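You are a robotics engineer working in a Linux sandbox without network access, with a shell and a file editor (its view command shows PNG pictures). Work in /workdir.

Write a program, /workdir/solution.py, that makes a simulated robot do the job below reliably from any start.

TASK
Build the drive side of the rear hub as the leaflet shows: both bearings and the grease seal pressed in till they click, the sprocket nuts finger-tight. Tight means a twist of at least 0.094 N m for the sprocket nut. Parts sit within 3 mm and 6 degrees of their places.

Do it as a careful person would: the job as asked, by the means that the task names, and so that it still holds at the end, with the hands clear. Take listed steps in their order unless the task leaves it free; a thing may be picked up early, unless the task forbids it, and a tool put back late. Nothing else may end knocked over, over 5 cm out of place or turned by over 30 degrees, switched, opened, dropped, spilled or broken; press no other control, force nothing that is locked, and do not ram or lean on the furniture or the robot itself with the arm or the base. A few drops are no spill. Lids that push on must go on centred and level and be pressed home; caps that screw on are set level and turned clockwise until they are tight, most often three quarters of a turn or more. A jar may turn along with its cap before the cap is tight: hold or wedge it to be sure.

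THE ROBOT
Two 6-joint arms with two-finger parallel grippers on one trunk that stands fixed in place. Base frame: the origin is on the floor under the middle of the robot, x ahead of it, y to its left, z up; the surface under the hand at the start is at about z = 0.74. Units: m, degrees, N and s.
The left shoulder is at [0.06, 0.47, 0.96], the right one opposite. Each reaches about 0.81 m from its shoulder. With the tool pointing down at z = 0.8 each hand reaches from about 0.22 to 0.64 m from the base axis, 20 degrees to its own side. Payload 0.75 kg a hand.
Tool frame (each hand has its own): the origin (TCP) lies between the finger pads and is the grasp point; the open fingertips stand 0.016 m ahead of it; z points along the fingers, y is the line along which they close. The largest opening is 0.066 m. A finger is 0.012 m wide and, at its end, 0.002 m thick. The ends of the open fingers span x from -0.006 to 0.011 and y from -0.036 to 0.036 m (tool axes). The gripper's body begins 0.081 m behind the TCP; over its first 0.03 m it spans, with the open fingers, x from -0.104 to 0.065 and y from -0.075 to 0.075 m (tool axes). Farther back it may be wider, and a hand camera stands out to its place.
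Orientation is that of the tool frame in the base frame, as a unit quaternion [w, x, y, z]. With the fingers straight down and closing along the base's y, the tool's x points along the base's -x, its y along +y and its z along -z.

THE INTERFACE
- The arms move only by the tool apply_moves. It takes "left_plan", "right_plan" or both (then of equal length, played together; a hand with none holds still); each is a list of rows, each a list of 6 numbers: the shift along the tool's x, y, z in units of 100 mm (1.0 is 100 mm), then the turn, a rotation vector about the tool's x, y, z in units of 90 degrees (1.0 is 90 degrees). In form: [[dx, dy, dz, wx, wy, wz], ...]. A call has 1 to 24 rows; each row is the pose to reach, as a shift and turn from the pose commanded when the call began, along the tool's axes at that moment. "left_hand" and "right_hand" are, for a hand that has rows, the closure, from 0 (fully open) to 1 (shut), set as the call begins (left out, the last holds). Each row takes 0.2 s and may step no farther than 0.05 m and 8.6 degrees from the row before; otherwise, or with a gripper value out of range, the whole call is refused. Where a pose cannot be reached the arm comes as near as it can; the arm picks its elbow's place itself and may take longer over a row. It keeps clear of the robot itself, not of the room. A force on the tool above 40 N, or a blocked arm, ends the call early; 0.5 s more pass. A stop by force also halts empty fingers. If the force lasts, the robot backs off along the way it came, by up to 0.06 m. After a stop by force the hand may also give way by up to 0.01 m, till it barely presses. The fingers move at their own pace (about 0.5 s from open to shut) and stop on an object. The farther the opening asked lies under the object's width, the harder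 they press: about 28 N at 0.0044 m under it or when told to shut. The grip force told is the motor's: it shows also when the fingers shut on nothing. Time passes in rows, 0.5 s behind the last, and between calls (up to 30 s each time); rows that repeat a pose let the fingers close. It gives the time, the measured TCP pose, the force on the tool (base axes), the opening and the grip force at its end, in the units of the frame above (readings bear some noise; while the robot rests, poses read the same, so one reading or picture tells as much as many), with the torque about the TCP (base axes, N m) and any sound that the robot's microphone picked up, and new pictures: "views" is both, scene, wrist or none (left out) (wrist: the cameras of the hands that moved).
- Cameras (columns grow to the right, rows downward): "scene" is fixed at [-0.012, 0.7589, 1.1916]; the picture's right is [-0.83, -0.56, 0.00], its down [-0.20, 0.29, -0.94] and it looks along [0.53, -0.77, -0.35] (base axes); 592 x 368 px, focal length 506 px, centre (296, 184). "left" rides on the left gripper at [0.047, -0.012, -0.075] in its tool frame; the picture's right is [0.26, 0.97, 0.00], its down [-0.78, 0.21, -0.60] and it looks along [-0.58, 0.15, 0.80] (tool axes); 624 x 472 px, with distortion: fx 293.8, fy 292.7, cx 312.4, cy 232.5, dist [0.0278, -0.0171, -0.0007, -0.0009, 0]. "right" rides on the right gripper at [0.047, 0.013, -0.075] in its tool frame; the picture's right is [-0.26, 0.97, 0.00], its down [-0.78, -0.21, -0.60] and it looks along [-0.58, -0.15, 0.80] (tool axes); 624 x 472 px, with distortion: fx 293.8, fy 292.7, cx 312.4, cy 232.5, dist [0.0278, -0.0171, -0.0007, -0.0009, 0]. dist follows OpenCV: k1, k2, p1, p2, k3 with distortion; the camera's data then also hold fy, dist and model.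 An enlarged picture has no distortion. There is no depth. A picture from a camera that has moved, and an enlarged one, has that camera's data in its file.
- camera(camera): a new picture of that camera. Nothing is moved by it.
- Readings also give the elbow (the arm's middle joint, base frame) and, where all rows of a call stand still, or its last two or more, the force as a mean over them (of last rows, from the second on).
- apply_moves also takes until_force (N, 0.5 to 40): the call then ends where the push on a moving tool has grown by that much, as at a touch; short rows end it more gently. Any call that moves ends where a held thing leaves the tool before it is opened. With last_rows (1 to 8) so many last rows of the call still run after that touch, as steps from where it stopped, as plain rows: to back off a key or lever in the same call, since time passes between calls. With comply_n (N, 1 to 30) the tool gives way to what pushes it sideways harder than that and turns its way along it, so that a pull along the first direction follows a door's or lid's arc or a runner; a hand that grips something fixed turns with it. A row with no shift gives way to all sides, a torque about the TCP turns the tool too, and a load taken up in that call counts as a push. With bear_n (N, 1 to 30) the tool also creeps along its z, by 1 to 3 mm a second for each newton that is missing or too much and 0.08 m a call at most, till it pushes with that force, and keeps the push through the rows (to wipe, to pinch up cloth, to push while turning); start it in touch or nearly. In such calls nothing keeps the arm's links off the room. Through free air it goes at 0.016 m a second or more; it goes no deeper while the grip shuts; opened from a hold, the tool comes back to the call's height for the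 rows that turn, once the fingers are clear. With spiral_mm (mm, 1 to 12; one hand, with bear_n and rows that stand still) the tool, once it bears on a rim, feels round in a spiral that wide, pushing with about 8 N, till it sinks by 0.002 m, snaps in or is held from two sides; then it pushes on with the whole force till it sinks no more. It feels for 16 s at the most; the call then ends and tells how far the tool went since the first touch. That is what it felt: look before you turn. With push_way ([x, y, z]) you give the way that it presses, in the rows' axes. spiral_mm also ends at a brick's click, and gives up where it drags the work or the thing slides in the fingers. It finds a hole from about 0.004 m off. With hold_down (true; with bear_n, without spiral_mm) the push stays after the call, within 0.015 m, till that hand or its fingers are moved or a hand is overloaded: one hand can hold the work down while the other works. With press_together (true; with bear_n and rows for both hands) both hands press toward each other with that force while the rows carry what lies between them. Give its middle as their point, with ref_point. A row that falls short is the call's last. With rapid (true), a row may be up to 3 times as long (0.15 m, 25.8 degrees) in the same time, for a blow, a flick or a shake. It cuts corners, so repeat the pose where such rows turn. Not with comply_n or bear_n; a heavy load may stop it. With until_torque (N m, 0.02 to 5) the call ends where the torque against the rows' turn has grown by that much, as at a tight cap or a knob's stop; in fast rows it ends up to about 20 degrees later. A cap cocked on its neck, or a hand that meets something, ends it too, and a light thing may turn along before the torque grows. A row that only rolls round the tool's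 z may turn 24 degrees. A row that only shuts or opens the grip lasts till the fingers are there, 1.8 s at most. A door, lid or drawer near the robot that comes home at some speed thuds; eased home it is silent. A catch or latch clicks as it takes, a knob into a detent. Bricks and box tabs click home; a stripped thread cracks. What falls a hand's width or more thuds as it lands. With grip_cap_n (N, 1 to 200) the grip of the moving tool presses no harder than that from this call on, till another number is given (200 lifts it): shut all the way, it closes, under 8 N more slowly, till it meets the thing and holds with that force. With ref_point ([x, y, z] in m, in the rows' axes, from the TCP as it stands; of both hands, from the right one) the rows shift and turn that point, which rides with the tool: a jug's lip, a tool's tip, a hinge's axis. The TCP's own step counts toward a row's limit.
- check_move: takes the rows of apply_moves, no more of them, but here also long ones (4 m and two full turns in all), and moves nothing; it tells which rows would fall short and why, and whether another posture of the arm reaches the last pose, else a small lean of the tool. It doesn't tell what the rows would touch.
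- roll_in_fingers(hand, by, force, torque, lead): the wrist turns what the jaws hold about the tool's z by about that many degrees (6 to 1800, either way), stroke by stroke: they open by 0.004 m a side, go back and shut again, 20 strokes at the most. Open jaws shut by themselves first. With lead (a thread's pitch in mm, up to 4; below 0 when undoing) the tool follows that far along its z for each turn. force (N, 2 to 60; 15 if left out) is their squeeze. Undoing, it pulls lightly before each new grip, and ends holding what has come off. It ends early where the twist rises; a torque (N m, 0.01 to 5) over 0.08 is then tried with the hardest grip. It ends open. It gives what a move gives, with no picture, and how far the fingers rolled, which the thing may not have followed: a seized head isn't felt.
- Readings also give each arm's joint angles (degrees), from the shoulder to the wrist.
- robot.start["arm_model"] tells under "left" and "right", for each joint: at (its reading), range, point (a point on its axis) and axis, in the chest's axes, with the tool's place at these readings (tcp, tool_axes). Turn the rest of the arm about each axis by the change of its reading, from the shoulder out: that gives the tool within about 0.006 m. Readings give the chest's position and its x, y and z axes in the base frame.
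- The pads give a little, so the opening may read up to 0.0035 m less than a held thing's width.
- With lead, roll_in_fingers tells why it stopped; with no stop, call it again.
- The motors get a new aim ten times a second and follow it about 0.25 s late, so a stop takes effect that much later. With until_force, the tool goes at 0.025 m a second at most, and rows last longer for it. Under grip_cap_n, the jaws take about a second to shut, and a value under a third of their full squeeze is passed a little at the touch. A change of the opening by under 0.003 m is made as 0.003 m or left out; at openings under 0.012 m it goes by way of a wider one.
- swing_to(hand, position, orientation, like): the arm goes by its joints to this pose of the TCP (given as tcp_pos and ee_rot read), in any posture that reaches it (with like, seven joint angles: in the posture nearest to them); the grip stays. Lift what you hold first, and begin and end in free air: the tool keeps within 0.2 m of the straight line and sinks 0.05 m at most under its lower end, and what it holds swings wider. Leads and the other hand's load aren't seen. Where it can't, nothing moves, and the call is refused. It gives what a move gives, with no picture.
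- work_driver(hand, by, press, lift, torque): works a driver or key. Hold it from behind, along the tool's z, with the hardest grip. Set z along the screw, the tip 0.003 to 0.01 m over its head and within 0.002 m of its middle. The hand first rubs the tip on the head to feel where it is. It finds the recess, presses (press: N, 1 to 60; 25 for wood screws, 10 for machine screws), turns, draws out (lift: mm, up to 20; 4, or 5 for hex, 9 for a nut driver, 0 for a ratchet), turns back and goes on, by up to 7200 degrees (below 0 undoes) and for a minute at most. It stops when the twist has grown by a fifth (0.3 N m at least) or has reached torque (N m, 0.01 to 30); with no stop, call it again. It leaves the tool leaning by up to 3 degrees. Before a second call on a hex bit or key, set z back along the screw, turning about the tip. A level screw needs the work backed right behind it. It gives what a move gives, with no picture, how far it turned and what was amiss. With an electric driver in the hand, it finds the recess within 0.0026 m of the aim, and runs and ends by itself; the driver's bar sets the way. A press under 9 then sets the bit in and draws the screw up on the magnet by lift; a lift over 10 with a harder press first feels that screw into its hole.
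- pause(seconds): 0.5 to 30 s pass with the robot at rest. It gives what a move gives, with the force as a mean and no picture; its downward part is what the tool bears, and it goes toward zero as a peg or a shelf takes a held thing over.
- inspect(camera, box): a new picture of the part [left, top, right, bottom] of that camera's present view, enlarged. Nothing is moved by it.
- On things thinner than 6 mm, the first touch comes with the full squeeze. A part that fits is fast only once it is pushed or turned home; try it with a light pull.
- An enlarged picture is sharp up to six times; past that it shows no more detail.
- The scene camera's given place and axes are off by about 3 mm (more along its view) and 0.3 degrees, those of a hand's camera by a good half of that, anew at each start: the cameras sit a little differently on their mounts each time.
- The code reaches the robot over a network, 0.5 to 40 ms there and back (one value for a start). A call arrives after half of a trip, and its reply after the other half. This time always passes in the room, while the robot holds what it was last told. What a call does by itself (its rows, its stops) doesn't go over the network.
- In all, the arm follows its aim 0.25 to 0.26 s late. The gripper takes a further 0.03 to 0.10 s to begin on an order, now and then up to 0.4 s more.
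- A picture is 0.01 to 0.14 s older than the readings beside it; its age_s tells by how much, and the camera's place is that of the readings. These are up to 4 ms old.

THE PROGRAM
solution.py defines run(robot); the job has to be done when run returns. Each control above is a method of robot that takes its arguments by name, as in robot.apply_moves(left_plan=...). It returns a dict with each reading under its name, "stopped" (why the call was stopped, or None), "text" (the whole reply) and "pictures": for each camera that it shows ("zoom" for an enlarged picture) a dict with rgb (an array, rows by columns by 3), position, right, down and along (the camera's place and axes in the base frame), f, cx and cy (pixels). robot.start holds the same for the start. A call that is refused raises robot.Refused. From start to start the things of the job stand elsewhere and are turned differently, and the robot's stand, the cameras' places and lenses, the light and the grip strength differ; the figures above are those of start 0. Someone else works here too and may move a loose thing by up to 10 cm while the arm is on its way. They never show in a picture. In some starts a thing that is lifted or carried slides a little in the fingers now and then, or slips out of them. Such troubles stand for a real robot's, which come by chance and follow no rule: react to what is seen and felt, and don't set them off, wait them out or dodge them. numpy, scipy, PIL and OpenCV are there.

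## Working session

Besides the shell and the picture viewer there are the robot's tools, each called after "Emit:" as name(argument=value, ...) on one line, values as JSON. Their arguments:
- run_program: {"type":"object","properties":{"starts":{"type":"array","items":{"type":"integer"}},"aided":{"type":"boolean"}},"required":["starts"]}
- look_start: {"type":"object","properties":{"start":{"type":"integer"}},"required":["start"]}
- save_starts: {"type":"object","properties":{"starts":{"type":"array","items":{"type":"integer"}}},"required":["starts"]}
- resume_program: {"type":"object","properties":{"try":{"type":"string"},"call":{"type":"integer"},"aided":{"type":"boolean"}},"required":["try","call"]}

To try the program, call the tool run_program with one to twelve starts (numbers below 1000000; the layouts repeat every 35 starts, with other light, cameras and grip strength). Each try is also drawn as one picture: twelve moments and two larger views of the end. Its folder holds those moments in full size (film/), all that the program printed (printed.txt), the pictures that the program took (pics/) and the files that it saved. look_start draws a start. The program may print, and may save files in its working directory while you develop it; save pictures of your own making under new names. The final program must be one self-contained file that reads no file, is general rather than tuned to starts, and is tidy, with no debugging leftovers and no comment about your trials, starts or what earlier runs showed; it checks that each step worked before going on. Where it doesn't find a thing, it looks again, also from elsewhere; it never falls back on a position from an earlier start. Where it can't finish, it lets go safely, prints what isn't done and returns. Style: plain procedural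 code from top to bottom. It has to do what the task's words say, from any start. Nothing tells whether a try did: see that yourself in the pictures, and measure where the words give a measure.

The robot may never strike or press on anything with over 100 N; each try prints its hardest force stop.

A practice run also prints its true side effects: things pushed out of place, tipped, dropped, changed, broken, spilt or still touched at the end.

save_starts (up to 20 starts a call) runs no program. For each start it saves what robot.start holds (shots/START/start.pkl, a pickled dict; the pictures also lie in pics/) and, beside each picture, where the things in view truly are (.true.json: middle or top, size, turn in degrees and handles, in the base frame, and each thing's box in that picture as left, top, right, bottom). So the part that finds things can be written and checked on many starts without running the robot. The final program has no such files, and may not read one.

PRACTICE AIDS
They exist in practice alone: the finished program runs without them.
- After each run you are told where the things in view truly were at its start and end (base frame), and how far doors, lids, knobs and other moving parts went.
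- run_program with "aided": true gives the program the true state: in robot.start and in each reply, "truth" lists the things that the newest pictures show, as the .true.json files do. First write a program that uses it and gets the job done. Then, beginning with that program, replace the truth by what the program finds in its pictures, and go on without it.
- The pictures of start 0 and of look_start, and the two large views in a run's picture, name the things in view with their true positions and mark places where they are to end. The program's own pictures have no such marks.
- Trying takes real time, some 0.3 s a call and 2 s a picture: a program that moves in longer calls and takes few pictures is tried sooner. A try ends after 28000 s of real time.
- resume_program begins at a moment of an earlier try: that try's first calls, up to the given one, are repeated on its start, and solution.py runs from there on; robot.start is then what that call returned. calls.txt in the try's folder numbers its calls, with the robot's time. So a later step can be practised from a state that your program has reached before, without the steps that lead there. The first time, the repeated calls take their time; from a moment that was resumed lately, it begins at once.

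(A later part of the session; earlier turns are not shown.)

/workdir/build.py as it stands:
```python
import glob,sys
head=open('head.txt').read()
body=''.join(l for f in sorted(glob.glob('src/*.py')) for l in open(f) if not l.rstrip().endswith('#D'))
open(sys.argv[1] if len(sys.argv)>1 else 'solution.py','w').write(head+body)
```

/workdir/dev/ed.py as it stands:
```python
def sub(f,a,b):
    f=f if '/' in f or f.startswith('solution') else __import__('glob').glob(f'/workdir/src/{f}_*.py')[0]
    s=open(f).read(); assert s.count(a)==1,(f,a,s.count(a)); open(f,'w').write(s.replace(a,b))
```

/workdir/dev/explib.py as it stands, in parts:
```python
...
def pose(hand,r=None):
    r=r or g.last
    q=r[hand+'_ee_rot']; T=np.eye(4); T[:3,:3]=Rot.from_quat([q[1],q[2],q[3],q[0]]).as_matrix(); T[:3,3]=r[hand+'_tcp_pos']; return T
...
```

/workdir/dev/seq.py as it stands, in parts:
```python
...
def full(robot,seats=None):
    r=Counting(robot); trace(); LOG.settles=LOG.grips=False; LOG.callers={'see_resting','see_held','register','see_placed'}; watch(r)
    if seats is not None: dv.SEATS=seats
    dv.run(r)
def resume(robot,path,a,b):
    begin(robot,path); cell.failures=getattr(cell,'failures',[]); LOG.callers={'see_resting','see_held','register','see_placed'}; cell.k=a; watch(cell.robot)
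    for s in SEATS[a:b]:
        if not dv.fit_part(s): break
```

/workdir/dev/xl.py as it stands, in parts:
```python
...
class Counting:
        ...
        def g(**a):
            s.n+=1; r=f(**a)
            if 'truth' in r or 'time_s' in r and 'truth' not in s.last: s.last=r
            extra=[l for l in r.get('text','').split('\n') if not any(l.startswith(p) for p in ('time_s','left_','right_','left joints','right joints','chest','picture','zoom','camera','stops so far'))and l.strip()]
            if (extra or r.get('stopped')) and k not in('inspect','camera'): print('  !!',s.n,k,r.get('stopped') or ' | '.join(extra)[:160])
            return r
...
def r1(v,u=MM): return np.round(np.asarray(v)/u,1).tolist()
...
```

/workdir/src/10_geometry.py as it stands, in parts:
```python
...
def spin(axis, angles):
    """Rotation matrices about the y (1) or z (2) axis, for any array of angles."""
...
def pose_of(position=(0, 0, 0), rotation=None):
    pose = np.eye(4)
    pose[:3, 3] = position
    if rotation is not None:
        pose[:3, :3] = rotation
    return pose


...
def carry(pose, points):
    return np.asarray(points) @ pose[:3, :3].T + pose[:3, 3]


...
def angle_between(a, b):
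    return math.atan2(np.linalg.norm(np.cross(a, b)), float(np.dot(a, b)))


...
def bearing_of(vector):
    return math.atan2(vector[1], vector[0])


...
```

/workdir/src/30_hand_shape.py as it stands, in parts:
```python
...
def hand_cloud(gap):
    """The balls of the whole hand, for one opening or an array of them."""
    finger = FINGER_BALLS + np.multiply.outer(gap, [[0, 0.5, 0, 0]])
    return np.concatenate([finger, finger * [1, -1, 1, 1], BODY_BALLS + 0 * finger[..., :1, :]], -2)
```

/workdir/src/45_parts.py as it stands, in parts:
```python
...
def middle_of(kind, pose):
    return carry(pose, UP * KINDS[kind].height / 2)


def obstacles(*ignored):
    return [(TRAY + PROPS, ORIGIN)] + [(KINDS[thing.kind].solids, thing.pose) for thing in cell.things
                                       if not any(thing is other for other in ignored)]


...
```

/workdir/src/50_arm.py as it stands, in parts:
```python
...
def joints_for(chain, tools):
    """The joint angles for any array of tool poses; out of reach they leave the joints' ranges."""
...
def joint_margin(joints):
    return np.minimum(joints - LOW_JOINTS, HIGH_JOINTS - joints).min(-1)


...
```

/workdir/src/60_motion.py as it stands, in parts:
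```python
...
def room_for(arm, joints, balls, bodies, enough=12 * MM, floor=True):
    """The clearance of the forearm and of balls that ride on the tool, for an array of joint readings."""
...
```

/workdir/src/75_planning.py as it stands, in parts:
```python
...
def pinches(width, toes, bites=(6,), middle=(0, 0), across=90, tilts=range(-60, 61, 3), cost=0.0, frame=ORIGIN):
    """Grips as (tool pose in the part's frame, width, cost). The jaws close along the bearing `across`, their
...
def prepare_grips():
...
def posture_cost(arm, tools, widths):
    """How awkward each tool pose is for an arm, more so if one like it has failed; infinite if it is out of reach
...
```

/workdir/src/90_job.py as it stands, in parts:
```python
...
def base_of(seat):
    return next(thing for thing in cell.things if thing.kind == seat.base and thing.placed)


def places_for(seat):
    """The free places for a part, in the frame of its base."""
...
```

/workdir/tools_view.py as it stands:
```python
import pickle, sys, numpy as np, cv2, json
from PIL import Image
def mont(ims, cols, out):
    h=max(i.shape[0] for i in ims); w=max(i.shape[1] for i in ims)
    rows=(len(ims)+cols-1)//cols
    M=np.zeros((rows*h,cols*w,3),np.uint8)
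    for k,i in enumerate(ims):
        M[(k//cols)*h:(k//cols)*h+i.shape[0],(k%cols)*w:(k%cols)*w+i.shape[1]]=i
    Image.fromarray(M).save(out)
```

```bash
cd /workdir/dev; cat > pl2.py <<'E'
from seq import *
from dv import *
prepare_grips()
def load(s,upto):
    vars(cell).update(pickle.load(open(RUNS[s]+'/cal.cell','rb'))); cell.failures=[]; cell.things=pickle.load(open(f'found{s}.pkl','rb'))
    for a in cell.arms: a.held=None
    for seat in SEATS[:upto]:
        t=[t for t in cell.things if t.kind==seat.kind and not t.placed][0]; t.pose=base_of(seat).pose@places_for(seat)[0]; t.placed=True
if __name__=='__main__':
  for s in (3,13,18):
    load(s,0); t=max([t for t in cell.things if t.kind=='rubber'],key=lambda t:t.pose[1,3]); print(s,r1(t.pose[:3,3]),'yaw',round(bearing_of(t.pose[:3,0])/DEG),'gap',r1(.3784-carry(t.pose,KINDS['rubber'].skin)[:,1].max()),[(o.kind,r1(o.pose[:3,3])) for o in cell.things if 0<np.linalg.norm(o.pose[:3,3]-t.pose[:3,3])<.09])
  for s in (9,18):
   for upto in (0,13):
    load(s,upto); t=max([t for t in cell.things if t.kind=='nut'],key=lambda t:t.pose[0,3]); m=middle_of('nut',t.pose); print(s,upto,r1(m),'axis',round(bearing_of(t.pose[:3,2])/DEG),'x',round(bearing_of(t.pose[:3,0])/DEG))
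    for arm in cell.arms:
        out=[]
        for across in range(0,180,10):
            G=pinches(15,(1.5,),(2.5,),across=across,tilts=range(-66,67,3),frame=pose_of(m*[1,1,0]+UP*TABLE)); T=np.array([g[0] for g in G])
            c=posture_cost(arm,T,.015); ok=np.isfinite(c)
            if ok.any():
                r=room_for(arm,joints_for(arm.true,T[ok]),hand_cloud(.023),obstacles(t)); tl=np.array([angle_between(x[:3,2],-UP)/DEG for x in T[ok]])
                out.append(f'{across}:{tl.min():.0f}-{tl.max():.0f} r{r.max()/MM:.0f}')
        print('  ',arm.hand,' '.join(out))
E
python3 pl2.py
```

```text
3 [-134.4, 361.4, 0.1] yaw 77 gap 1.9 [('driver', [-139.8, 299.1, 0.1])]
13 [30.7, 360.1, 0.1] yaw 80 gap 3.8 [('O-ring', [70.0, 299.7, 13.7]), ('hub bearing', [104.1, 358.9, 0.0])]
18 [-37.4, 363.6, 0.0] yaw 95 gap 0.5 []
9 0 [135.4, 12.5, -2.5] axis 14 x 105
   left 50:42-45 r-15 60:42-42 r-16 70:45-45 r-29
   right 
9 13 [135.4, 12.5, -2.5] axis 14 x 105
   left 50:42-45 r-18 60:42-42 r-29 70:45-45 r-36
   right 
18 0 [144.0, -13.3, -3.9] axis -9 x -172
   left 
   right 110:42-48 r-26 120:42-42 r-13 130:42-42 r-12 140:42-45 r-14
18 13 [144.0, -13.3, -3.9] axis -9 x -172
   left 
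   right 110:42-48 r-34 120:42-42 r-25 130:42-42 r-17 140:42-45 r-16
```

```bash
cd /workdir/dev; cat > pl3.py <<'E'
from pl2 import *
for s in (9,18):
    load(s,0); t=max([t for t in cell.things if t.kind=='nut'],key=lambda t:t.pose[0,3]); m=middle_of('nut',t.pose)
    az,tl,ro=(g.ravel()*DEG for g in np.meshgrid(range(-90,91,5),range(30,66,2),range(0,360,10)))
    T=np.tile(np.eye(4),(len(az),1,1)); T[:,:3,:3]=spin(2,az)@spin(1,math.pi-tl)@spin(2,ro); toes=TOES[(T[:,2,:3]@TOES.T).argmin(1)]
    for dy in (0,-12,12):
      for z in (-5,0):
        T[:,:3,3]=np.r_[m[0],m[1]+dy*MM,z*MM]-np.einsum('nij,nj->ni',T[:,:3,:3],toes)
        for arm in cell.arms:
            J=joints_for(arm.true,T); ok=joint_margin(J)>0
            if not ok.any(): continue
            r=room_for(arm,J[ok],hand_cloud(0.0),obstacles(t)); k=r.argmax()
            print(s,arm.hand,dy,z,'room',r1(r[k]),'n',(r>.001).sum(),'az,tilt,roll',r1([az[ok][k],tl[ok][k],ro[ok][k]],DEG),'J',np.round(J[ok][k]/DEG))
print(cell.arms[0].true.lengths, cell.robot.start if 0 else '')
import pickle; st=pickle.load(open('/workdir/shots/0/start.pkl','rb')); print(st['arm_model']['left']['range'], cell.arms[0].zeros/DEG, cell.arms[0].signs)
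E
python3 pl3.py
```

```text
9 left 0 -5 room -2.2 n 0 az,tilt,roll [-60.0, 50.0, 50.0] J [-22.  77.  41. -62.  32. 129.]
9 left 0 0 room 0.8 n 0 az,tilt,roll [-60.0, 42.0, 70.0] J [-23.  78.  34. -42.  38. 129.]
9 left -12 -5 room -8.2 n 0 az,tilt,roll [-55.0, 50.0, 320.0] J [-23.  78.  39. -58.  28.  31.]
9 left -12 0 room -3.5 n 0 az,tilt,roll [-60.0, 48.0, 70.0] J [-24.  78.  38. -55.  33. 141.]
9 left 12 -5 room 2.9 n 3 az,tilt,roll [-60.0, 46.0, 130.0] J [ -21.   78.   38.  -52.   36. -160.]
9 left 12 0 room 5.0 n 11 az,tilt,roll [-60.0, 50.0, 130.0] J [ -20.   77.   42.  -62.   34. -150.]
18 right 0 -5 room 3.1 n 30 az,tilt,roll [60.0, 44.0, 40.0] J [ 29.  77.  38.  42.  33. -18.]
18 right 0 0 room 8.0 n 90 az,tilt,roll [70.0, 52.0, 140.0] J [26. 78. 40. 63. 38. 54.]
18 right -12 -5 room 4.0 n 207 az,tilt,roll [70.0, 50.0, 0.0] J [ 25.  78.  39.  59.  39. -83.]
18 right -12 0 room 8.6 n 374 az,tilt,roll [70.0, 48.0, 10.0] J [ 25.  78.  37.  54.  40. -67.]
18 right 12 -5 room 2.6 n 1 az,tilt,roll [65.0, 46.0, 300.0] J [  30.   78.   37.   48.   34. -127.]
18 right 12 0 room 5.6 n 8 az,tilt,roll [65.0, 44.0, 290.0] J [  30.   78.   36.   43.   36. -132.]
[0.3059 0.3    0.1997] 
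[[-175.0, 175.0], [-104.0, 70.0], [0.0, 0.0], [2.0, 178.0], [-175.0, 175.0], [-105.0, 126.0], [-175.0, 175.0]] [ -0.0093  11.219  -11.2165   0.0401  -0.0372  -0.0444] [-1.  1.  1. -1.  1. -1.]
```

```bash
cd /workdir/dev; python3 - <<'E'
from ed import sub
sub('50','HIGH_JOINTS = np.array([120, 78, 150','HIGH_JOINTS = np.array([120, 81, 150')
sub('50','''    return np.minimum(joints - LOW_JOINTS, HIGH_JOINTS - joints).min(-1)''','''    """How far the joints are from their ends; a degree at the shoulder, with its long lever, counts for more."""
    return (np.minimum(joints - LOW_JOINTS, HIGH_JOINTS - joints) * [1, 3, 1, 1, 1, 1]).min(-1)''')
E
sed -i 's/ok=joint_margin(J)>0/ok=joint_margin(J)>3*DEG/; /^print(cell/d; /^import pickle/d' pl3.py; python3 pl3.py; python3 pl2.py | tail -12
```

```text
9 left 0 -5 room -0.7 n 0 az,tilt,roll [-60.0, 40.0, 70.0] J [-24.  79.  31. -38.  40. 125.]
9 left 0 0 room 3.0 n 1 az,tilt,roll [-65.0, 44.0, 70.0] J [-22.  80.  32. -47.  42. 137.]
9 left -12 -5 room -5.5 n 0 az,tilt,roll [-60.0, 46.0, 70.0] J [-24.  79.  36. -50.  35. 136.]
9 left -12 0 room -1.0 n 0 az,tilt,roll [-65.0, 48.0, 70.0] J [-22.  80.  33. -54.  39. 143.]
9 left 12 -5 room 2.9 n 7 az,tilt,roll [-60.0, 38.0, 60.0] J [-23.  79.  31. -35.  43. 113.]
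9 left 12 0 room 6.3 n 29 az,tilt,roll [-60.0, 38.0, 70.0] J [-23.  78.  32. -35.  43. 123.]
18 right 0 -5 room 3.1 n 89 az,tilt,roll [60.0, 44.0, 40.0] J [ 29.  77.  38.  42.  33. -18.]
18 right 0 0 room 8.1 n 184 az,tilt,roll [65.0, 42.0, 40.0] J [ 28.  79.  31.  38.  41. -18.]
18 right -12 -5 room 4.0 n 340 az,tilt,roll [70.0, 50.0, 0.0] J [ 25.  78.  39.  59.  39. -83.]
18 right -12 0 room 8.8 n 574 az,tilt,roll [70.0, 44.0, 10.0] J [ 26.  79.  33.  45.  43. -59.]
18 right 12 -5 room 2.8 n 9 az,tilt,roll [65.0, 42.0, 300.0] J [  30.   79.   32.   38.   38. -117.]
18 right 12 0 room 7.8 n 27 az,tilt,roll [70.0, 46.0, 300.0] J [  28.   80.   33.   48.   40. -129.]
9 0 [135.4, 12.5, -2.5] axis 14 x 105
   left 30:45-54 r-12 40:36-54 r-16 50:36-45 r-13 60:33-42 r-15 70:33-45 r-26 80:36-54 r-26 90:45-54 r-36
   right 
9 13 [135.4, 12.5, -2.5] axis 14 x 105
   left 30:45-54 r-14 40:36-54 r-16 50:36-45 r-16 60:33-42 r-20 70:33-45 r-26 80:36-54 r-31 90:45-54 r-37
   right 
18 0 [144.0, -13.3, -3.9] axis -9 x -172
   left 
   right 90:54-54 r-39 100:36-54 r-26 110:33-48 r-22 120:33-42 r-13 130:33-42 r-12 140:33-45 r-9 150:36-54 r-12 160:48-54 r-0
18 13 [144.0, -13.3, -3.9] axis -9 x -172
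   left 
   right 90:54-54 r-47 100:36-54 r-31 110:33-48 r-22 120:33-42 r-16 130:33-42 r-14 140:33-45 r-16 150:36-54 r-12 160:48-54 r-0
```

```bash
cd /workdir; python3 - <<'E'
import json,glob,collections
c=collections.Counter()
for f in glob.glob('shots/*/pics/*.true.json'):
    d=json.load(open(f))
    for t in d['things']: c[t['name']]+=1
print(c); print([k for k in d]); print({k:v for k,v in d.items() if k!='things'})
E
ls runs/057_start0 | head -20
```

```text
Counter({'cush rubber': 240, 'sprocket nut': 183, 'sealing ring': 60, 'flanged sleeve': 60, 'sprocket carrier': 60, 'axle collar': 60, 'rear sprocket': 60, 'hub bearing': 60, 'carrier bearing': 60, 'grease seal': 60, 'distance tube': 57})
['time_s', 'things']
{'time_s': 0.0}
calls.txt
f001.png
f002.png
f003.png
f004.png
f005.png
f006.png
f007.png
f008.png
f009.png
f010.png
f011.png
f012.png
f013.png
f014.png
f015.png
f016.png
f017.png
f018.png
f019.png
```

View /workdir/start0/pics/000_scene.png

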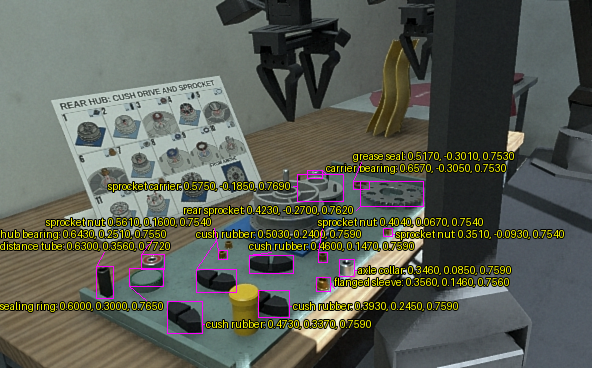

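```bash
cd /workdir/dev; python3 - <<'E'
from ed import sub
sub('75','''                + pinches(19, (13,)''','''                + pinches(34.3, (13,), middle=(0, side * 23.4), cost=5)
                + pinches(19, (13,)''')
E
export OMP_NUM_THREADS=1; timeout 560 python3 pl1.py 3 13 18 5 2>&1 | tail -20; cat > ../solution.py <<'E'
import sys; sys.path.insert(0,'/workdir/dev')
from seq import *
def run(robot): full(robot)
E
```

```text
3 21s tube t90>tray t0 l c3.6 tilt27/63 w20 | sleeve t36>seat l c0.8 tilt6/30 w17 | carrier bearing t16>seat r c4.6 tilt35/51 w40
13 30s rubber t16>seat l c2.5 tilt21/27 w28 | sleeve t46>seat l c1.2 tilt10/36 w17 | seal t0>tray t0 r c0.4 tilt12/12 w40
18 16s rubber t0>tray t0 l c0.4 tilt9/9 w34 | seal t1>seat r c2.8 tilt31/30 w40 out[-18.4, -15.4, 0.0] | collar t90>seat l c3.4 tilt33/57 w24 | NONE nut [([144.0, -13.0, 1.0], 180)]
5 12s hub bearing t25>seat l c3.4 tilt35/60 w37 | rubber t0>seat l c8.2 tilt36/41 w28 | rubber t25>seat l c8.6 tilt48/49 w28 | collar t30>seat l c1.5 tilt15/45 w24 | nut t180>tray t90 r c4.0 tilt42/48 w15 | nut t90>seat l c4.0 tilt36/54 w15 | strokes 15
```

Emit:
run_program(starts=[1,2,3,4,9,13])

```text
start 1: the program ran to its end; ended at 874 s after 599 calls; force stops 1, the hardest at 40 N; side effects: none; picture: runs/058_start1/film.png
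truly, at the start (base frame, m): distance tube middle [0.356, 0.171, 0.772], turned 154.0 degrees; sealing ring middle [0.55, 0.4, 0.765], turned -90.0 degrees; cush rubber middle [0.445, 0.25, 0.759], turned -90.0 degrees; cush rubber middle [0.489, 0.302, 0.759], turned -91.0 degrees; cush rubber middle [0.445, 0.374, 0.759], turned -90.0 degrees; cush rubber middle [0.445, 0.436, 0.759], turned -90.0 degrees; flanged sleeve middle [0.273, 0.319, 0.75], turned 25.0 degrees; sprocket carrier middle [0.525, -0.085, 0.769], turned -90.0 degrees; axle collar middle [0.377, 0.344, 0.759], turned -89.0 degrees; rear sprocket middle [0.373, -0.17, 0.762], turned -90.0 degrees; hub bearing middle [0.606, 0.307, 0.753], turned 154.0 degrees; carrier bearing middle [0.604, -0.254, 0.754], turned -46.0 degrees; grease seal middle [0.459, -0.22, 0.753], turned -76.0 degrees; sprocket nut middle [0.342, 0.466, 0.754], turned -159.0 degrees; sprocket nut middle [0.353, 0.005, 0.754], turned 11.0 degrees; sprocket nut middle [0.516, 0.235, 0.754], turned 123.0 degrees
truly, at the end (base frame, m): distance tube middle [0.48, 0.1, 0.798], turned 19.0 degrees; sealing ring middle [0.561, 0.41, 0.762], turned -91.0 degrees; cush rubber middle [0.524, 0.1, 0.819], turned 0.0 degrees; cush rubber middle [0.436, 0.101, 0.819], turned -180.0 degrees; cush rubber middle [0.481, 0.057, 0.819], turned -91.0 degrees; cush rubber middle [0.48, 0.144, 0.819], turned 90.0 degrees; flanged sleeve middle [0.273, 0.319, 0.75], turned 25.0 degrees; sprocket carrier middle [0.525, -0.085, 0.769], turned -90.0 degrees; axle collar middle [0.377, 0.344, 0.759], turned -89.0 degrees; rear sprocket middle [0.373, -0.17, 0.762], turned -90.0 degrees; hub bearing middle [0.48, 0.1, 0.828], turned 170.0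 degrees; carrier bearing middle [0.605, -0.254, 0.753], turned -46.0 degrees; grease seal middle [0.459, -0.22, 0.753], turned -76.0 degrees; sprocket nut middle [0.353, 0.005, 0.754], turned 11.0 degrees; sprocket nut middle [0.516, 0.235, 0.754], turned 123.0 degrees; sprocket nut middle [0.32, 0.187, 0.754], turned -15.0 degrees
found ['O-ring [73.8, 307.7, 14.4] t29 1.00'] sim 552 real 877 call 335
== O-ring left [ 74. 307.  13.] t 29 -> [ 0.  0. 80.] t 0 cost 0.2 1.6 tilt 18 20 w 4.0 rise 6
   SET DOWN FAILED 3.5
   refound ['O-ring [72.8, 309.3, 13.5] t29 1.00'] sim 590 real 924 call 364
== O-ring left [ 73. 309.  12.] t 29 -> [ 0.  0. 80.] t 0 cost 0.2 1.6 tilt 20 20 w 4.0 rise 6
   SET DOWN FAILED 3.5
   refound ['O-ring [74.1, 310.6, 13.0] t27 1.00'] sim 623 real 966 call 394
== O-ring left [ 74. 310.  12.] t 27 -> [ 0.  0. 80.] t 0 cost 0.2 1.6 tilt 18 20 w 4.0 rise 6
   SET DOWN FAILED 3.2
  !! 421 apply_moves stopped in row 5 (left hand): the force on the tool passed its limit at 40 N (the readings are from after the stop); the commanded pose is now the measured one
   refound ['O-ring [76.8, 311.3, 19.1] t5 0.94'] sim 670 real 1038 call 432
== O-ring left [ 77. 311.  18.] t 5 -> [ 0.  0. 80.] t 0 cost 0.7 1.7 tilt 16 20 w 4.0 rise 6
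   PICK FAILED 66.1 False
   refound ['O-ring [76.2, 310.9, 18.1] t4 0.92'] sim 679 real 1046 call 439
== O-ring left [ 76. 311.  17.] t 4 -> [ 0.  0. 80.] t 0 cost 0.7 1.7 tilt 16 20 w 4.0 rise 6
   PICK FAILED 66.1 False
   refound ['O-ring [76.0, 311.8, 12.4] t26 0.99'] sim 685 real 1052 call 444
== O-ring left [ 76. 311.  11.] t 26 -> [ 0.  0. 80.] t 0 cost 0.2 1.7 tilt 14 20 w 4.0 rise 6
   PICK FAILED 3.2 True
   doubt O-ring 0.71 [ 77. 313.  14.] -> O-ring 0.91 [ 77. 315.  12.]
   refound ['O-ring [76.7, 314.9, 12.4] t26 0.91'] sim 725 real 1110 call 480
== O-ring left [ 76. 314.  11.] t 26 -> [ 0.  0. 80.] t 0 cost 0.2 1.8 tilt 12 20 w 4.0 rise 6
   SET DOWN FAILED 3.5
   doubt O-ring 0.71 [ 79. 313.  14.] -> O-ring 0.99 [ 78. 315.  12.]
   refound ['O-ring [78.0, 315.0, 11.9] t25 0.99'] sim 774 real 1165 call 515
== O-ring left [ 78. 314.  11.] t 25 -> [ 0.  0. 80.] t 0 cost 0.2 1.8 tilt 12 20 w 4.0 rise 6
   SET DOWN FAILED 3.2
   doubt O-ring 0.7 [ 75. 311.  14.] -> O-ring 0.85 [ 78. 310.  13.]
   refound ['O-ring [78.2, 310.2, 13.0] t27 0.85'] sim 822 real 1246 call 556
== O-ring left [ 78. 310.  12.] t 27 -> [ 0.  0. 80.] t 0 cost 0.2 1.8 tilt 12 20 w 4.0 rise 6
   SET DOWN FAILED 3.5
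   doubt O-ring 0.66 [ 80. 311.  13.] -> tube 0.0 [ 79. 303.  23.]
   doubt O-ring 0.65 [ 80. 311.  13.] -> O-ring 0.77 [ 82. 309.  13.]
   refound ['O-ring [82.1, 309.4, 12.9] t25 0.77'] sim 870 real 1306 call 597
FAILED O-ring sim 870 real 1306 call 597
Not done: O-ring, sleeve, carrier, carrier bearing, seal, collar, sprocket, nut, nut, nut, nut

start 2: the program ran to its end; ended at 929 s after 655 calls; force stops 4, the hardest at 47 N; side effects: none; picture: runs/058_start2/film.png
truly, at the start (base frame, m): distance tube middle [0.691, 0.291, 0.75], turned -88.0 degrees; sealing ring middle [0.6, 0.4, 0.765], turned -90.0 degrees; cush rubber middle [0.584, 0.318, 0.759], turned 45.0 degrees; cush rubber middle [0.495, 0.312, 0.759], turned -90.0 degrees; cush rubber middle [0.464, 0.408, 0.759], turned 140.0 degrees; cush rubber middle [0.391, 0.247, 0.759], turned 111.0 degrees; flanged sleeve middle [0.388, 0.34, 0.756], turned -111.0 degrees; sprocket carrier middle [0.59, -0.124, 0.769], turned -79.0 degrees; axle collar middle [0.672, 0.335, 0.752], turned 91.0 degrees; rear sprocket middle [0.423, -0.17, 0.762], turned -90.0 degrees; hub bearing middle [0.329, 0.164, 0.751], turned 109.0 degrees; carrier bearing middle [0.545, -0.24, 0.755], turned 54.0 degrees; grease seal middle [0.475, -0.237, 0.753], turned -82.0 degrees; sprocket nut middle [0.533, 0.44, 0.754], turned -140.0 degrees; sprocket nut middle [0.508, 0.346, 0.754], turned -84.0 degrees; sprocket nut middle [0.41, 0.132, 0.754], turned -91.0 degrees
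truly, at the end (base frame, m): distance tube middle [0.531, 0.1, 0.798], turned 82.0 degrees; sealing ring middle [0.6, 0.381, 0.761], turned -106.0 degrees; cush rubber middle [0.531, 0.057, 0.819], turned -90.0 degrees; cush rubber middle [0.574, 0.1, 0.819], turned 0.0 degrees; cush rubber middle [0.487, 0.101, 0.819], turned 180.0 degrees; cush rubber middle [0.53, 0.144, 0.819], turned 90.0 degrees; flanged sleeve middle [0.39, 0.34, 0.756], turned -111.0 degrees; sprocket carrier middle [0.591, -0.124, 0.769], turned -79.0 degrees; axle collar middle [0.672, 0.335, 0.752], turned 91.0 degrees; rear sprocket middle [0.423, -0.17, 0.762], turned -90.0 degrees; hub bearing middle [0.531, 0.1, 0.828], turned -127.0 degrees; carrier bearing middle [0.545, -0.24, 0.755], turned 54.0 degrees; grease seal middle [0.475, -0.237, 0.753], turned -82.0 degrees; sprocket nut middle [0.411, 0.132, 0.754], turned -92.0 degrees; sprocket nut middle [0.344, 0.076, 0.754], turned 14.0 degrees; bearing driver middle [0.392, 0.4, 0.78], turned -90.0 degrees
ing [68.6, 300.8, 15.9] t0 0.97'] sim 578 real 970 call 364
== O-ring left [ 69. 301.  14.] t 0 -> [ 0.  0. 80.] t 0 cost 1.4 1.6 tilt 20 20 w 4.0 rise 6
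   PICK FAILED 3.2 True
  !! 385 apply_moves stopped in row 1 (left hand): the force on the tool passed its limit at 44 N (the readings are from after the stop); the commanded pose is now the measured one
  !! 386 apply_moves stopped in row 5 (left hand): the force on the tool passed its limit at 45 N (the readings are from after the stop); the commanded pose is now the measured one
   refound ['O-ring [67.0, 298.3, 16.6] t1 0.99'] sim 612 real 1035 call 393
== O-ring left [ 67. 298.  15.] t 1 -> [ 0.  0. 80.] t 0 cost 1.3 1.6 tilt 20 20 w 4.0 rise 6
   PICK FAILED 3.4 True
  !! 420 apply_moves stopped in row 3 (left hand): the force on the tool passed its limit at 40 N (the readings are from after the stop); the commanded pose is now the measured one
   refound ['O-ring [67.2, 300.4, 16.8] t0 0.99'] sim 650 real 1104 call 427
== O-ring left [ 67. 300.  15.] t 0 -> [ 0.  0. 80.] t 0 cost 1.3 1.6 tilt 20 20 w 4.0 rise 6
   PICK FAILED 3.1 True
   refound ['O-ring [67.9, 291.1, 13.3] t29 0.99'] sim 694 real 1182 call 464
== O-ring left [ 68. 292.  12.] t 29 -> [ 0.  0. 80.] t 0 cost 0.2 1.9 tilt 15 20 w 4.0 rise 6
   SET DOWN FAILED 3.6
   refound ['O-ring [69.2, 291.1, 14.3] t29 1.00'] sim 738 real 1237 call 501
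== O-ring left [ 69. 292.  13.] t 29 -> [ 0.  0. 80.] t 0 cost 0.2 1.9 tilt 19 20 w 4.0 rise 6
   PICK FAILED 3.1 True
   refound ['O-ring [66.9, 288.0, 13.0] t27 1.00'] sim 768 real 1281 call 528
== O-ring left [ 67. 289.  12.] t 27 -> [ 0.  0. 80.] t 0 cost 0.5 1.6 tilt 7 20 w 4.0 rise 6
   SET DOWN FAILED 3.4
   refound ['O-ring [67.5, 285.1, 12.6] t25 1.00'] sim 811 real 1326 call 561
== O-ring left [ 68. 286.  11.] t 25 -> [ 0.  0. 80.] t 0 cost 0.4 1.6 tilt 5 20 w 4.0 rise 6
   PICK FAILED 3.4 True
   refound ['O-ring [68.2, 282.5, 12.1] t25 1.00'] sim 844 real 1372 call 587
== O-ring left [ 68. 283.  11.] t 25 -> [ 0.  0. 80.] t 0 cost 0.6 1.6 tilt 10 20 w 4.0 rise 6
   SET DOWN FAILED 3.2
   refound ['O-ring [70.0, 281.5, 11.6] t24 0.99'] sim 883 real 1449 call 617
== O-ring left [ 70. 282.  10.] t 24 -> [ 0.  0. 80.] t 0 cost 0.6 1.6 tilt 8 20 w 4.0 rise 6
   SET DOWN FAILED 2.9
   refound ['O-ring [68.8, 281.8, 11.6] t24 1.00'] sim 924 real 1520 call 653
FAILED O-ring sim 924 real 1520 call 653
Not done: O-ring, sleeve, carrier, carrier bearing, seal, collar, sprocket, nut, nut, nut, nut

start 3: the program ran to its end; ended at 760 s after 385 calls; force stops 1, the hardest at 48 N; side effects: hub tube on the floor; picture: runs/058_start3/film.png
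truly, at the start (base frame, m): distance tube middle [0.302, 0.354, 0.75], turned 90.0 degrees; sealing ring middle [0.6, 0.4, 0.765], turned -90.0 degrees; cush rubber middle [0.523, 0.251, 0.759], turned 118.0 degrees; cush rubber middle [0.396, 0.462, 0.759], turned 77.0 degrees; cush rubber middle [0.495, 0.374, 0.759], turned -90.0 degrees; cush rubber middle [0.495, 0.436, 0.759], turned -90.0 degrees; flanged sleeve middle [0.332, 0.221, 0.752], turned -94.0 degrees; sprocket carrier middle [0.578, -0.065, 0.769], turned 91.0 degrees; axle collar middle [0.424, 0.267, 0.759], turned -155.0 degrees; rear sprocket middle [0.423, -0.17, 0.762], turned -90.0 degrees; hub bearing middle [0.639, 0.281, 0.755], turned 86.0 degrees; carrier bearing middle [0.664, -0.209, 0.751], turned 165.0 degrees; grease seal middle [0.472, -0.084, 0.753], turned 173.0 degrees; sprocket nut middle [0.343, 0.023, 0.754], turned -16.0 degrees; sprocket nut middle [0.425, -0.007, 0.754], turned 8.0 degrees; sprocket nut middle [0.4, 0.183, 0.754], turned 146.0 degrees
truly, at the end (base frame, m): sealing ring middle [0.6, 0.4, 0.765], turned -90.0 degrees; cush rubber middle [0.523, 0.251, 0.759], turned 119.0 degrees; cush rubber middle [0.396, 0.462, 0.759], turned 77.0 degrees; cush rubber middle [0.495, 0.374, 0.759], turned -90.0 degrees; cush rubber middle [0.495, 0.436, 0.759], turned -90.0 degrees; flanged sleeve middle [0.332, 0.221, 0.752], turned -94.0 degrees; axle collar middle [0.379, 0.222, 0.759], turned -159.0 degrees; rear sprocket middle [0.423, -0.17, 0.762], turned -90.0 degrees; hub bearing middle [0.639, 0.281, 0.755], turned 86.0 degrees; grease seal middle [0.472, -0.084, 0.753], turned 173.0 degrees; sprocket nut middle [0.343, 0.023, 0.754], turned -16.0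 degrees; sprocket nut middle [0.425, -0.007, 0.754], turned 8.0 degrees; sprocket nut middle [0.4, 0.183, 0.754], turned 146.0 degrees; sprocket nut middle [0.395, 0.133, 0.754], turned -168.0 degrees; bearing driver middle [0.39, 0.4, 0.78], turned -90.0 degrees
t's body; short by 0.0 m and 8.0 degrees)
  !! 159 apply_moves left hand out of reach, approached as far as the arm can: row 1 (row 1: the arm would meet the robot's body; short by 0.0 m and 8.0 degrees)
  !! 160 apply_moves left hand out of reach, approached as far as the arm can: row 1 (row 1: the arm would meet the robot's body; short by 0.0 m and 8.0 degrees)
  !! 161 apply_moves left hand out of reach, approached as far as the arm can: row 14 (row 14: joint 6 at its end (1 is at the shoulder); short by 0.002 m and 4.0 degrees)
  !! 163 apply_moves left hand out of reach, approached as far as the arm can: row 12 (row 12: the arm would meet the robot's body; short by 0.0 m and 5.0 degrees)
  !! 164 apply_moves left hand out of reach, approached as far as the arm can: row 1 (row 1: the arm would meet the robot's body; short by 0.001 m and 8.0 degrees)
  !! 165 apply_moves left hand out of reach, approached as far as the arm can: row 10 (row 10: the arm would meet the robot's body; short by 0.0 m and 8.0 degrees)
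  !! 168 apply_moves left hand out of reach, approached as far as the arm can: row 1 (row 1: the arm would meet the robot's body; short by 0.001 m and 8.0 degrees)
  !! 169 apply_moves left hand out of reach, approached as far as the arm can: row 1 (row 1: the arm would meet the robot's body; short by 0.005 m and 6.0 degrees)
   PICK FAILED 27.5 False
  !! 170 apply_moves left hand out of reach, approached as far as the arm can: row 6 (row 6: the arm would meet the robot's body; short by 0.006 m and 8.0 degrees)
  !! 171 apply_moves left hand out of reach, approached as far as the arm can: row 7 (row 7: joint 6 at its end (1 is at the shoulder); short by 0.006 m and 7.0 degrees)
  !! 172 apply_moves left hand out of reach, approached as far as the arm can: row 1 (row 1: joint 6 at its end (1 is at the shoulder); short by 0.007 m and 6.0 degrees) | heard: th
  !! 173 apply_moves left hand out of reach, approached as far as the arm can: row 1 (row 1: joint 6 at its end (1 is at the shoulder); short by 0.023 m and 6.0 degrees)
  !! 175 apply_moves stopped in row 5 (left hand): the force on the tool passed its limit at 48 N (the readings are from after the stop); the commanded pose is now the measured one
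   refound [] sim 556 real 899 call 277
   NO WAY tube ['tube']
FAILED tube sim 746 real 1117 call 384
Not done: tube, hub bearing, rubber, rubber, rubber, rubber, O-ring, sleeve, carrier, carrier bearing, seal, collar, sprocket, nut, nut, nut, nut

start 4: the program ran to its end; ended at 590 s after 279 calls; force stops 0; side effects: none; picture: runs/058_start4/film.png
truly, at the start (base frame, m): sealing ring middle [0.55, 0.3, 0.765], turned -90.0 degrees; cush rubber middle [0.41, 0.143, 0.759], turned -146.0 degrees; cush rubber middle [0.509, 0.177, 0.759], turned -106.0 degrees; cush rubber middle [0.417, 0.261, 0.759], turned 102.0 degrees; cush rubber middle [0.434, 0.355, 0.759], turned -111.0 degrees; flanged sleeve middle [0.608, 0.196, 0.752], turned -146.0 degrees; sprocket carrier middle [0.525, -0.185, 0.769], turned -90.0 degrees; axle collar middle [0.323, 0.163, 0.759], turned 26.0 degrees; rear sprocket middle [0.373, -0.27, 0.762], turned -90.0 degrees; hub bearing middle [0.574, 0.351, 0.755], turned 38.0 degrees; carrier bearing middle [0.544, -0.33, 0.755], turned 167.0 degrees; grease seal middle [0.603, -0.325, 0.752], turned 3.0 degrees; sprocket nut middle [0.329, 0.113, 0.754], turned -27.0 degrees; sprocket nut middle [0.274, 0.08, 0.746], turned 176.0 degrees; sprocket nut middle [0.298, -0.122, 0.754], turned -42.0 degrees; sprocket nut middle [0.356, -0.025, 0.754], turned -107.0 degrees
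truly, at the end (base frame, m): distance tube middle [0.48, 0.0, 0.798], turned -179.0 degrees; sealing ring middle [0.55, 0.3, 0.765], turned -90.0 degrees; cush rubber middle [0.41, 0.143, 0.759], turned -146.0 degrees; cush rubber middle [0.509, 0.177, 0.759], turned -106.0 degrees; cush rubber middle [0.417, 0.261, 0.759], turned 102.0 degrees; cush rubber middle [0.434, 0.355, 0.759], turned -111.0 degrees; flanged sleeve middle [0.608, 0.196, 0.752], turned -146.0 degrees; sprocket carrier middle [0.525, -0.185, 0.769], turned -90.0 degrees; axle collar middle [0.323, 0.163, 0.759], turned 27.0 degrees; rear sprocket middle [0.373, -0.27, 0.762], turned -90.0 degrees; hub bearing middle [0.574, 0.351, 0.755], turned 39.0 degrees; carrier bearing middle [0.544, -0.33, 0.755], turned 167.0 degrees; grease seal middle [0.603, -0.325, 0.752], turned 3.0 degrees; sprocket nut middle [0.329, 0.113, 0.754], turned -27.0 degrees; sprocket nut middle [0.298, -0.122, 0.754], turned -42.0 degrees; sprocket nut middle [0.356, -0.025, 0.754], turned -107.0 degrees
   doubt rubber 0.88 [-63. 261.  10.] -> rubber 0.98 [-63. 261.  10.]
   doubt rubber 0.87 [-70. 143.  10.] -> rubber 0.92 [-70. 143.  10.]
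   doubt nut 0.83 [-206.   81.   -2.] -> nut 0.86 [-206.   80.   -3.]
STOCK True missing [] sim 264 real 492 call 129
carrier [45, -185, 20] t0 0.95 | sprocket [-107, -270, 13] t0 0.91 | carrier bearing [65, -330, 6] t0 0.94 | seal [123, -325, 3] t25 0.88 | nut [-182, -121, 5] t0 0.92 | nut [-124, -25, 5] t0 0.92 | rubber [29, 177, 10] t0 0.90 | sleeve [128, 196, 3] t33 0.94 | collar [-157, 163, 10] t1 0.92 | nut [-151, 112, 5] t0 0.94 | driver [-139, 300, 31] t0 0.92 | tube [23, 403, 14] t0 0.94 | rubber [-46, 355, 10] t0 0.91 | O-ring [71, 300, 16] t0 1.00 | hub bearing [94, 351, 6] t0 0.93 | rubber [-63, 261, 10] t0 0.98 | rubber [-70, 143, 10] t0 0.92 | nut [-206, 80, -3] t90 0.86
== tube left [ 23. 403.  -9.] t 0 -> [ 0.  0. 26.] t 0 cost 0.3 3.3 tilt 24 24 w 19.5 rise 26
   in [ 0.5 -1.   0.7] [ 0.8  0.7 -5. ] 6.0
   rise 23.4 24.5
   seen tube 0.9 163 [ 0.7  0.5  2.4  0.4 -0.9 -0. ]
   NOT HOME
   NO WAY tube []
   doubt tube 0.69 [-70. 124.  10.] -> tube 0.0 [-56. 123.  10.]
FAILED tube sim 586 real 938 call 278
Not done: tube, hub bearing, rubber, rubber, rubber, rubber, O-ring, sleeve, carrier, carrier bearing, seal, collar, sprocket, nut, nut, nut, nut

start 9: the program crashed; ended at 1097 s after 739 calls; force stops 4, the hardest at 40 N; side effects: none; picture: runs/058_start9/film.png
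truly, at the start (base frame, m): distance tube middle [0.589, 0.349, 0.772], turned -174.0 degrees; sealing ring middle [0.6, 0.4, 0.765], turned -90.0 degrees; cush rubber middle [0.566, 0.239, 0.759], turned -152.0 degrees; cush rubber middle [0.495, 0.312, 0.759], turned -90.0 degrees; cush rubber middle [0.495, 0.374, 0.759], turned -90.0 degrees; cush rubber middle [0.316, 0.383, 0.754], turned 8.0 degrees; flanged sleeve middle [0.463, 0.436, 0.756], turned -53.0 degrees; sprocket carrier middle [0.575, -0.085, 0.769], turned -90.0 degrees; axle collar middle [0.357, 0.157, 0.759], turned -146.0 degrees; rear sprocket middle [0.423, -0.17, 0.762], turned -90.0 degrees; hub bearing middle [0.633, 0.277, 0.755], turned 75.0 degrees; carrier bearing middle [0.61, -0.215, 0.755], turned -90.0 degrees; grease seal middle [0.549, -0.225, 0.753], turned 158.0 degrees; sprocket nut middle [0.665, 0.112, 0.746], turned -133.0 degrees; sprocket nut middle [0.371, -0.008, 0.754], turned 67.0 degrees; sprocket nut middle [0.327, 0.091, 0.746], turned -137.0 degrees
truly, at the end (base frame, m): distance tube middle [0.53, 0.1, 0.798], turned -145.0 degrees; sealing ring middle [0.53, 0.1, 0.83], turned -141.0 degrees; cush rubber middle [0.485, 0.1, 0.819], turned 180.0 degrees; cush rubber middle [0.575, 0.1, 0.819], turned -1.0 degrees; cush rubber middle [0.529, 0.145, 0.819], turned 90.0 degrees; flanged sleeve middle [0.53, 0.1, 0.841], turned -113.0 degrees; sprocket carrier middle [0.53, 0.1, 0.837], turned -90.0 degrees; axle collar middle [0.357, 0.157, 0.759], turned -146.0 degrees; rear sprocket middle [0.423, -0.17, 0.762], turned -90.0 degrees; hub bearing middle [0.53, 0.1, 0.828], turned 103.0 degrees; carrier bearing middle [0.53, 0.1, 0.843], turned -92.0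 degrees; grease seal middle [0.415, 0.013, 0.753], turned 60.0 degrees; sprocket nut middle [0.665, 0.112, 0.746], turned -133.0 degrees; sprocket nut middle [0.387, -0.056, 0.754], turned 65.0 degrees; sprocket nut middle [0.327, 0.091, 0.746], turned -137.0 degrees; sprocket nut middle [0.351, 0.057, 0.754], turned -5.0 degrees
pped in row 15 (right hand): the held thing left the tool; the commanded pose is now the measured one
Traceback (most recent call last):
  File "solution.py", line 3, in run
    def run(robot): full(robot)
                    ~~~~^^^^^^^
  File "/workdir/dev/seq.py", line 50, in full
    dv.run(r)
    ~~~~~~^^^
  File "/workdir/src/90_job.py", line 140, in run
    while left and fit_part(left[0]):
                   ~~~~~~~~^^^^^^^^^
  File "/workdir/dev/seq.py", line 38, in fit_part
    ok=fp(s); print('DONE' if ok else 'FAILED',s.kind,clock(),flush=True); cell.k+=1; cell.calls=cell.robot.n; save_cell(f's{cell.k-1}'); return ok
  File "/workdir/src/90_job.py", line 111, in fit_part
    elif move_part(choice[0], seat, choice[1]):
         ~~~~~~~~~^^^^^^^^^^^^^^^^^^^^^^^^^^^^
  File "/workdir/src/90_job.py", line 88, in move_part
    put_on_tray(arm, goal @ grasp)
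    ~~~~~~~~~~~^^^^^^^^^^^^^^^^^^^
  File "/workdir/src/80_handling.py", line 172, in put_on_tray
    see_held(arm)
    ~~~~~~~~^^^^^
  File "/workdir/src/80_handling.py", line 37, in see_held
    found = fit(view, kind.solids, pose @ squash, firm, search=view.focal[0] * 0.035, reaches=(12, 7, 4, 3))
  File "/workdir/dev/xl.py", line 41, in fit
    f=fit0(views,solids,pose,firm,*a,**k); nm=[n for n,K in KINDS.items() if K.solids is solids]; nm=nm[0] if nm else 'hub'
  File "/workdir/src/40_vision.py", line 156, in fit
    trust, step, pull = min(1.0, 60 / len(slopes)), np.zeros(6), step_between(pose, expected)
                                                                 ~~~~~~~~~~~~^^^^^^^^^^^^^^^^
  File "/workdir/src/10_geometry.py", line 68, in step_between
    return np.r_[end[:3, 3] - start[:3, 3], turn_vector(end[:3, :3] @ start[:3, :3].T)]
                                            ~~~~~~~~~~~^^^^^^^^^^^^^^^^^^^^^^^^^^^^^^^
  File "/workdir/src/10_geometry.py", line 39, in turn_vector
    return Rotation.from_matrix(rotation).as_rotvec()
           ~~~~~~~~~~~~~~~~~~~~^^^^^^^^^^
  File "scipy/spatial/transform/_rotation.pyx", line 1143, in scipy.spatial.transform._rotation.Rotation.from_matrix
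ValueError: Non-positive determinant (left-handed or null coordinate frame) in rotation matrix 0: [[ 0.7465  0.4388  0.0005]
 [ 0.4313  0.2534 -0.0065]
 [-0.0049  0.014   0.9999]].

start 13: the program ran to its end; ended at 563 s after 268 calls; force stops 0; side effects: none; picture: runs/058_start13/film.png
truly, at the start (base frame, m): distance tube middle [0.378, 0.374, 0.772], turned -67.0 degrees; sealing ring middle [0.55, 0.5, 0.765], turned -90.0 degrees; cush rubber middle [0.276, 0.36, 0.756], turned 141.0 degrees; cush rubber middle [0.552, 0.399, 0.759], turned -2.0 degrees; cush rubber middle [0.469, 0.422, 0.759], turned -24.0 degrees; cush rubber middle [0.51, 0.56, 0.759], turned 80.0 degrees; flanged sleeve middle [0.284, 0.124, 0.753], turned 49.0 degrees; sprocket carrier middle [0.525, 0.015, 0.769], turned -90.0 degrees; axle collar middle [0.408, 0.545, 0.759], turned 60.0 degrees; rear sprocket middle [0.373, -0.07, 0.762], turned -90.0 degrees; hub bearing middle [0.584, 0.559, 0.755], turned 98.0 degrees; carrier bearing middle [0.506, -0.091, 0.755], turned 104.0 degrees; grease seal middle [0.474, -0.237, 0.744], turned 92.0 degrees; sprocket nut middle [0.423, 0.36, 0.754], turned 101.0 degrees; sprocket nut middle [0.377, 0.444, 0.754], turned 146.0 degrees; sprocket nut middle [0.53, 0.333, 0.754], turned -79.0 degrees
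truly, at the end (base frame, m): distance tube middle [0.48, 0.2, 0.798], turned -127.0 degrees; sealing ring middle [0.55, 0.5, 0.765], turned -90.0 degrees; cush rubber middle [0.552, 0.399, 0.759], turned -2.0 degrees; cush rubber middle [0.469, 0.422, 0.759], turned -24.0 degrees; cush rubber middle [0.51, 0.56, 0.759], turned 80.0 degrees; flanged sleeve middle [0.284, 0.124, 0.753], turned 48.0 degrees; sprocket carrier middle [0.525, 0.015, 0.769], turned -90.0 degrees; axle collar middle [0.408, 0.545, 0.759], turned 60.0 degrees; rear sprocket middle [0.373, -0.07, 0.762], turned -90.0 degrees; hub bearing middle [0.584, 0.559, 0.755], turned 98.0 degrees; carrier bearing middle [0.506, -0.091, 0.755], turned 104.0 degrees; grease seal middle [0.474, -0.237, 0.744], turned 92.0 degrees; sprocket nut middle [0.423, 0.36, 0.754], turned 101.0 degrees; sprocket nut middle [0.377, 0.444, 0.754], turned 146.0 degrees; sprocket nut middle [0.53, 0.333, 0.754], turned -79.0 degrees; sprocket nut middle [0.438, 0.068, 0.754], turned -54.0 degrees
   doubt rubber 0.88 [ 30. 360.  10.] -> rubber 0.9 [ 30. 360.  10.]
   doubt rubber 0.87 [-204.  160.    6.] -> rubber 0.8 [-204.  160.    6.]
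   doubt nut 0.85 [ 50. 132.   5.] -> nut 0.88 [ 51. 132.   5.]
   doubt nut 0.8 [-57. 160.   5.] -> nut 0.84 [-57. 160.   5.]
STOCK True missing [] sim 257 real 487 call 132
carrier [45, -185, 20] t0 0.95 | sprocket [-107, -270, 13] t0 0.91 | carrier bearing [26, -291, 6] t0 0.92 | seal [-6, -438, -5] t1 1.00 | nut [-42, -132, 5] t0 0.89 | sleeve [-197, -76, 4] t46 0.89 | rubber [72, 199, 10] t0 0.96 | tube [-102, 174, 23] t0 0.99 | rubber [-11, 222, 10] t0 0.94 | nut [-103, 245, 5] t0 0.88 | driver [-140, 300, 31] t0 0.92 | collar [-72, 345, 10] t1 0.98 | O-ring [70, 300, 16] t0 1.00 | hub bearing [104, 359, 6] t0 0.97 | rubber [30, 360, 10] t0 0.90 | rubber [-204, 160, 6] t15 0.80 | nut [51, 132, 5] t0 0.88 | nut [-57, 160, 5] t0 0.84
== tube left [-102.  174.    0.] t 0 -> [ 0.  0. 26.] t 0 cost 0.2 3.2 tilt 12 12 w 19.5 rise 26
   in [-0.8  1.  -0.6] [-0.5  0.1 -4.5] 6.0
   rise 27.4 24.5
   seen tube 0.93 144 [-0.7  2.   2.3  2.5  0.4 -0. ]
   NOT HOME
   NO WAY tube []
FAILED tube sim 550 real 966 call 267
Not done: tube, hub bearing, rubber, rubber, rubber, rubber, O-ring, sleeve, carrier, carrier bearing, seal, collar, sprocket, nut, nut, nut, nut
```

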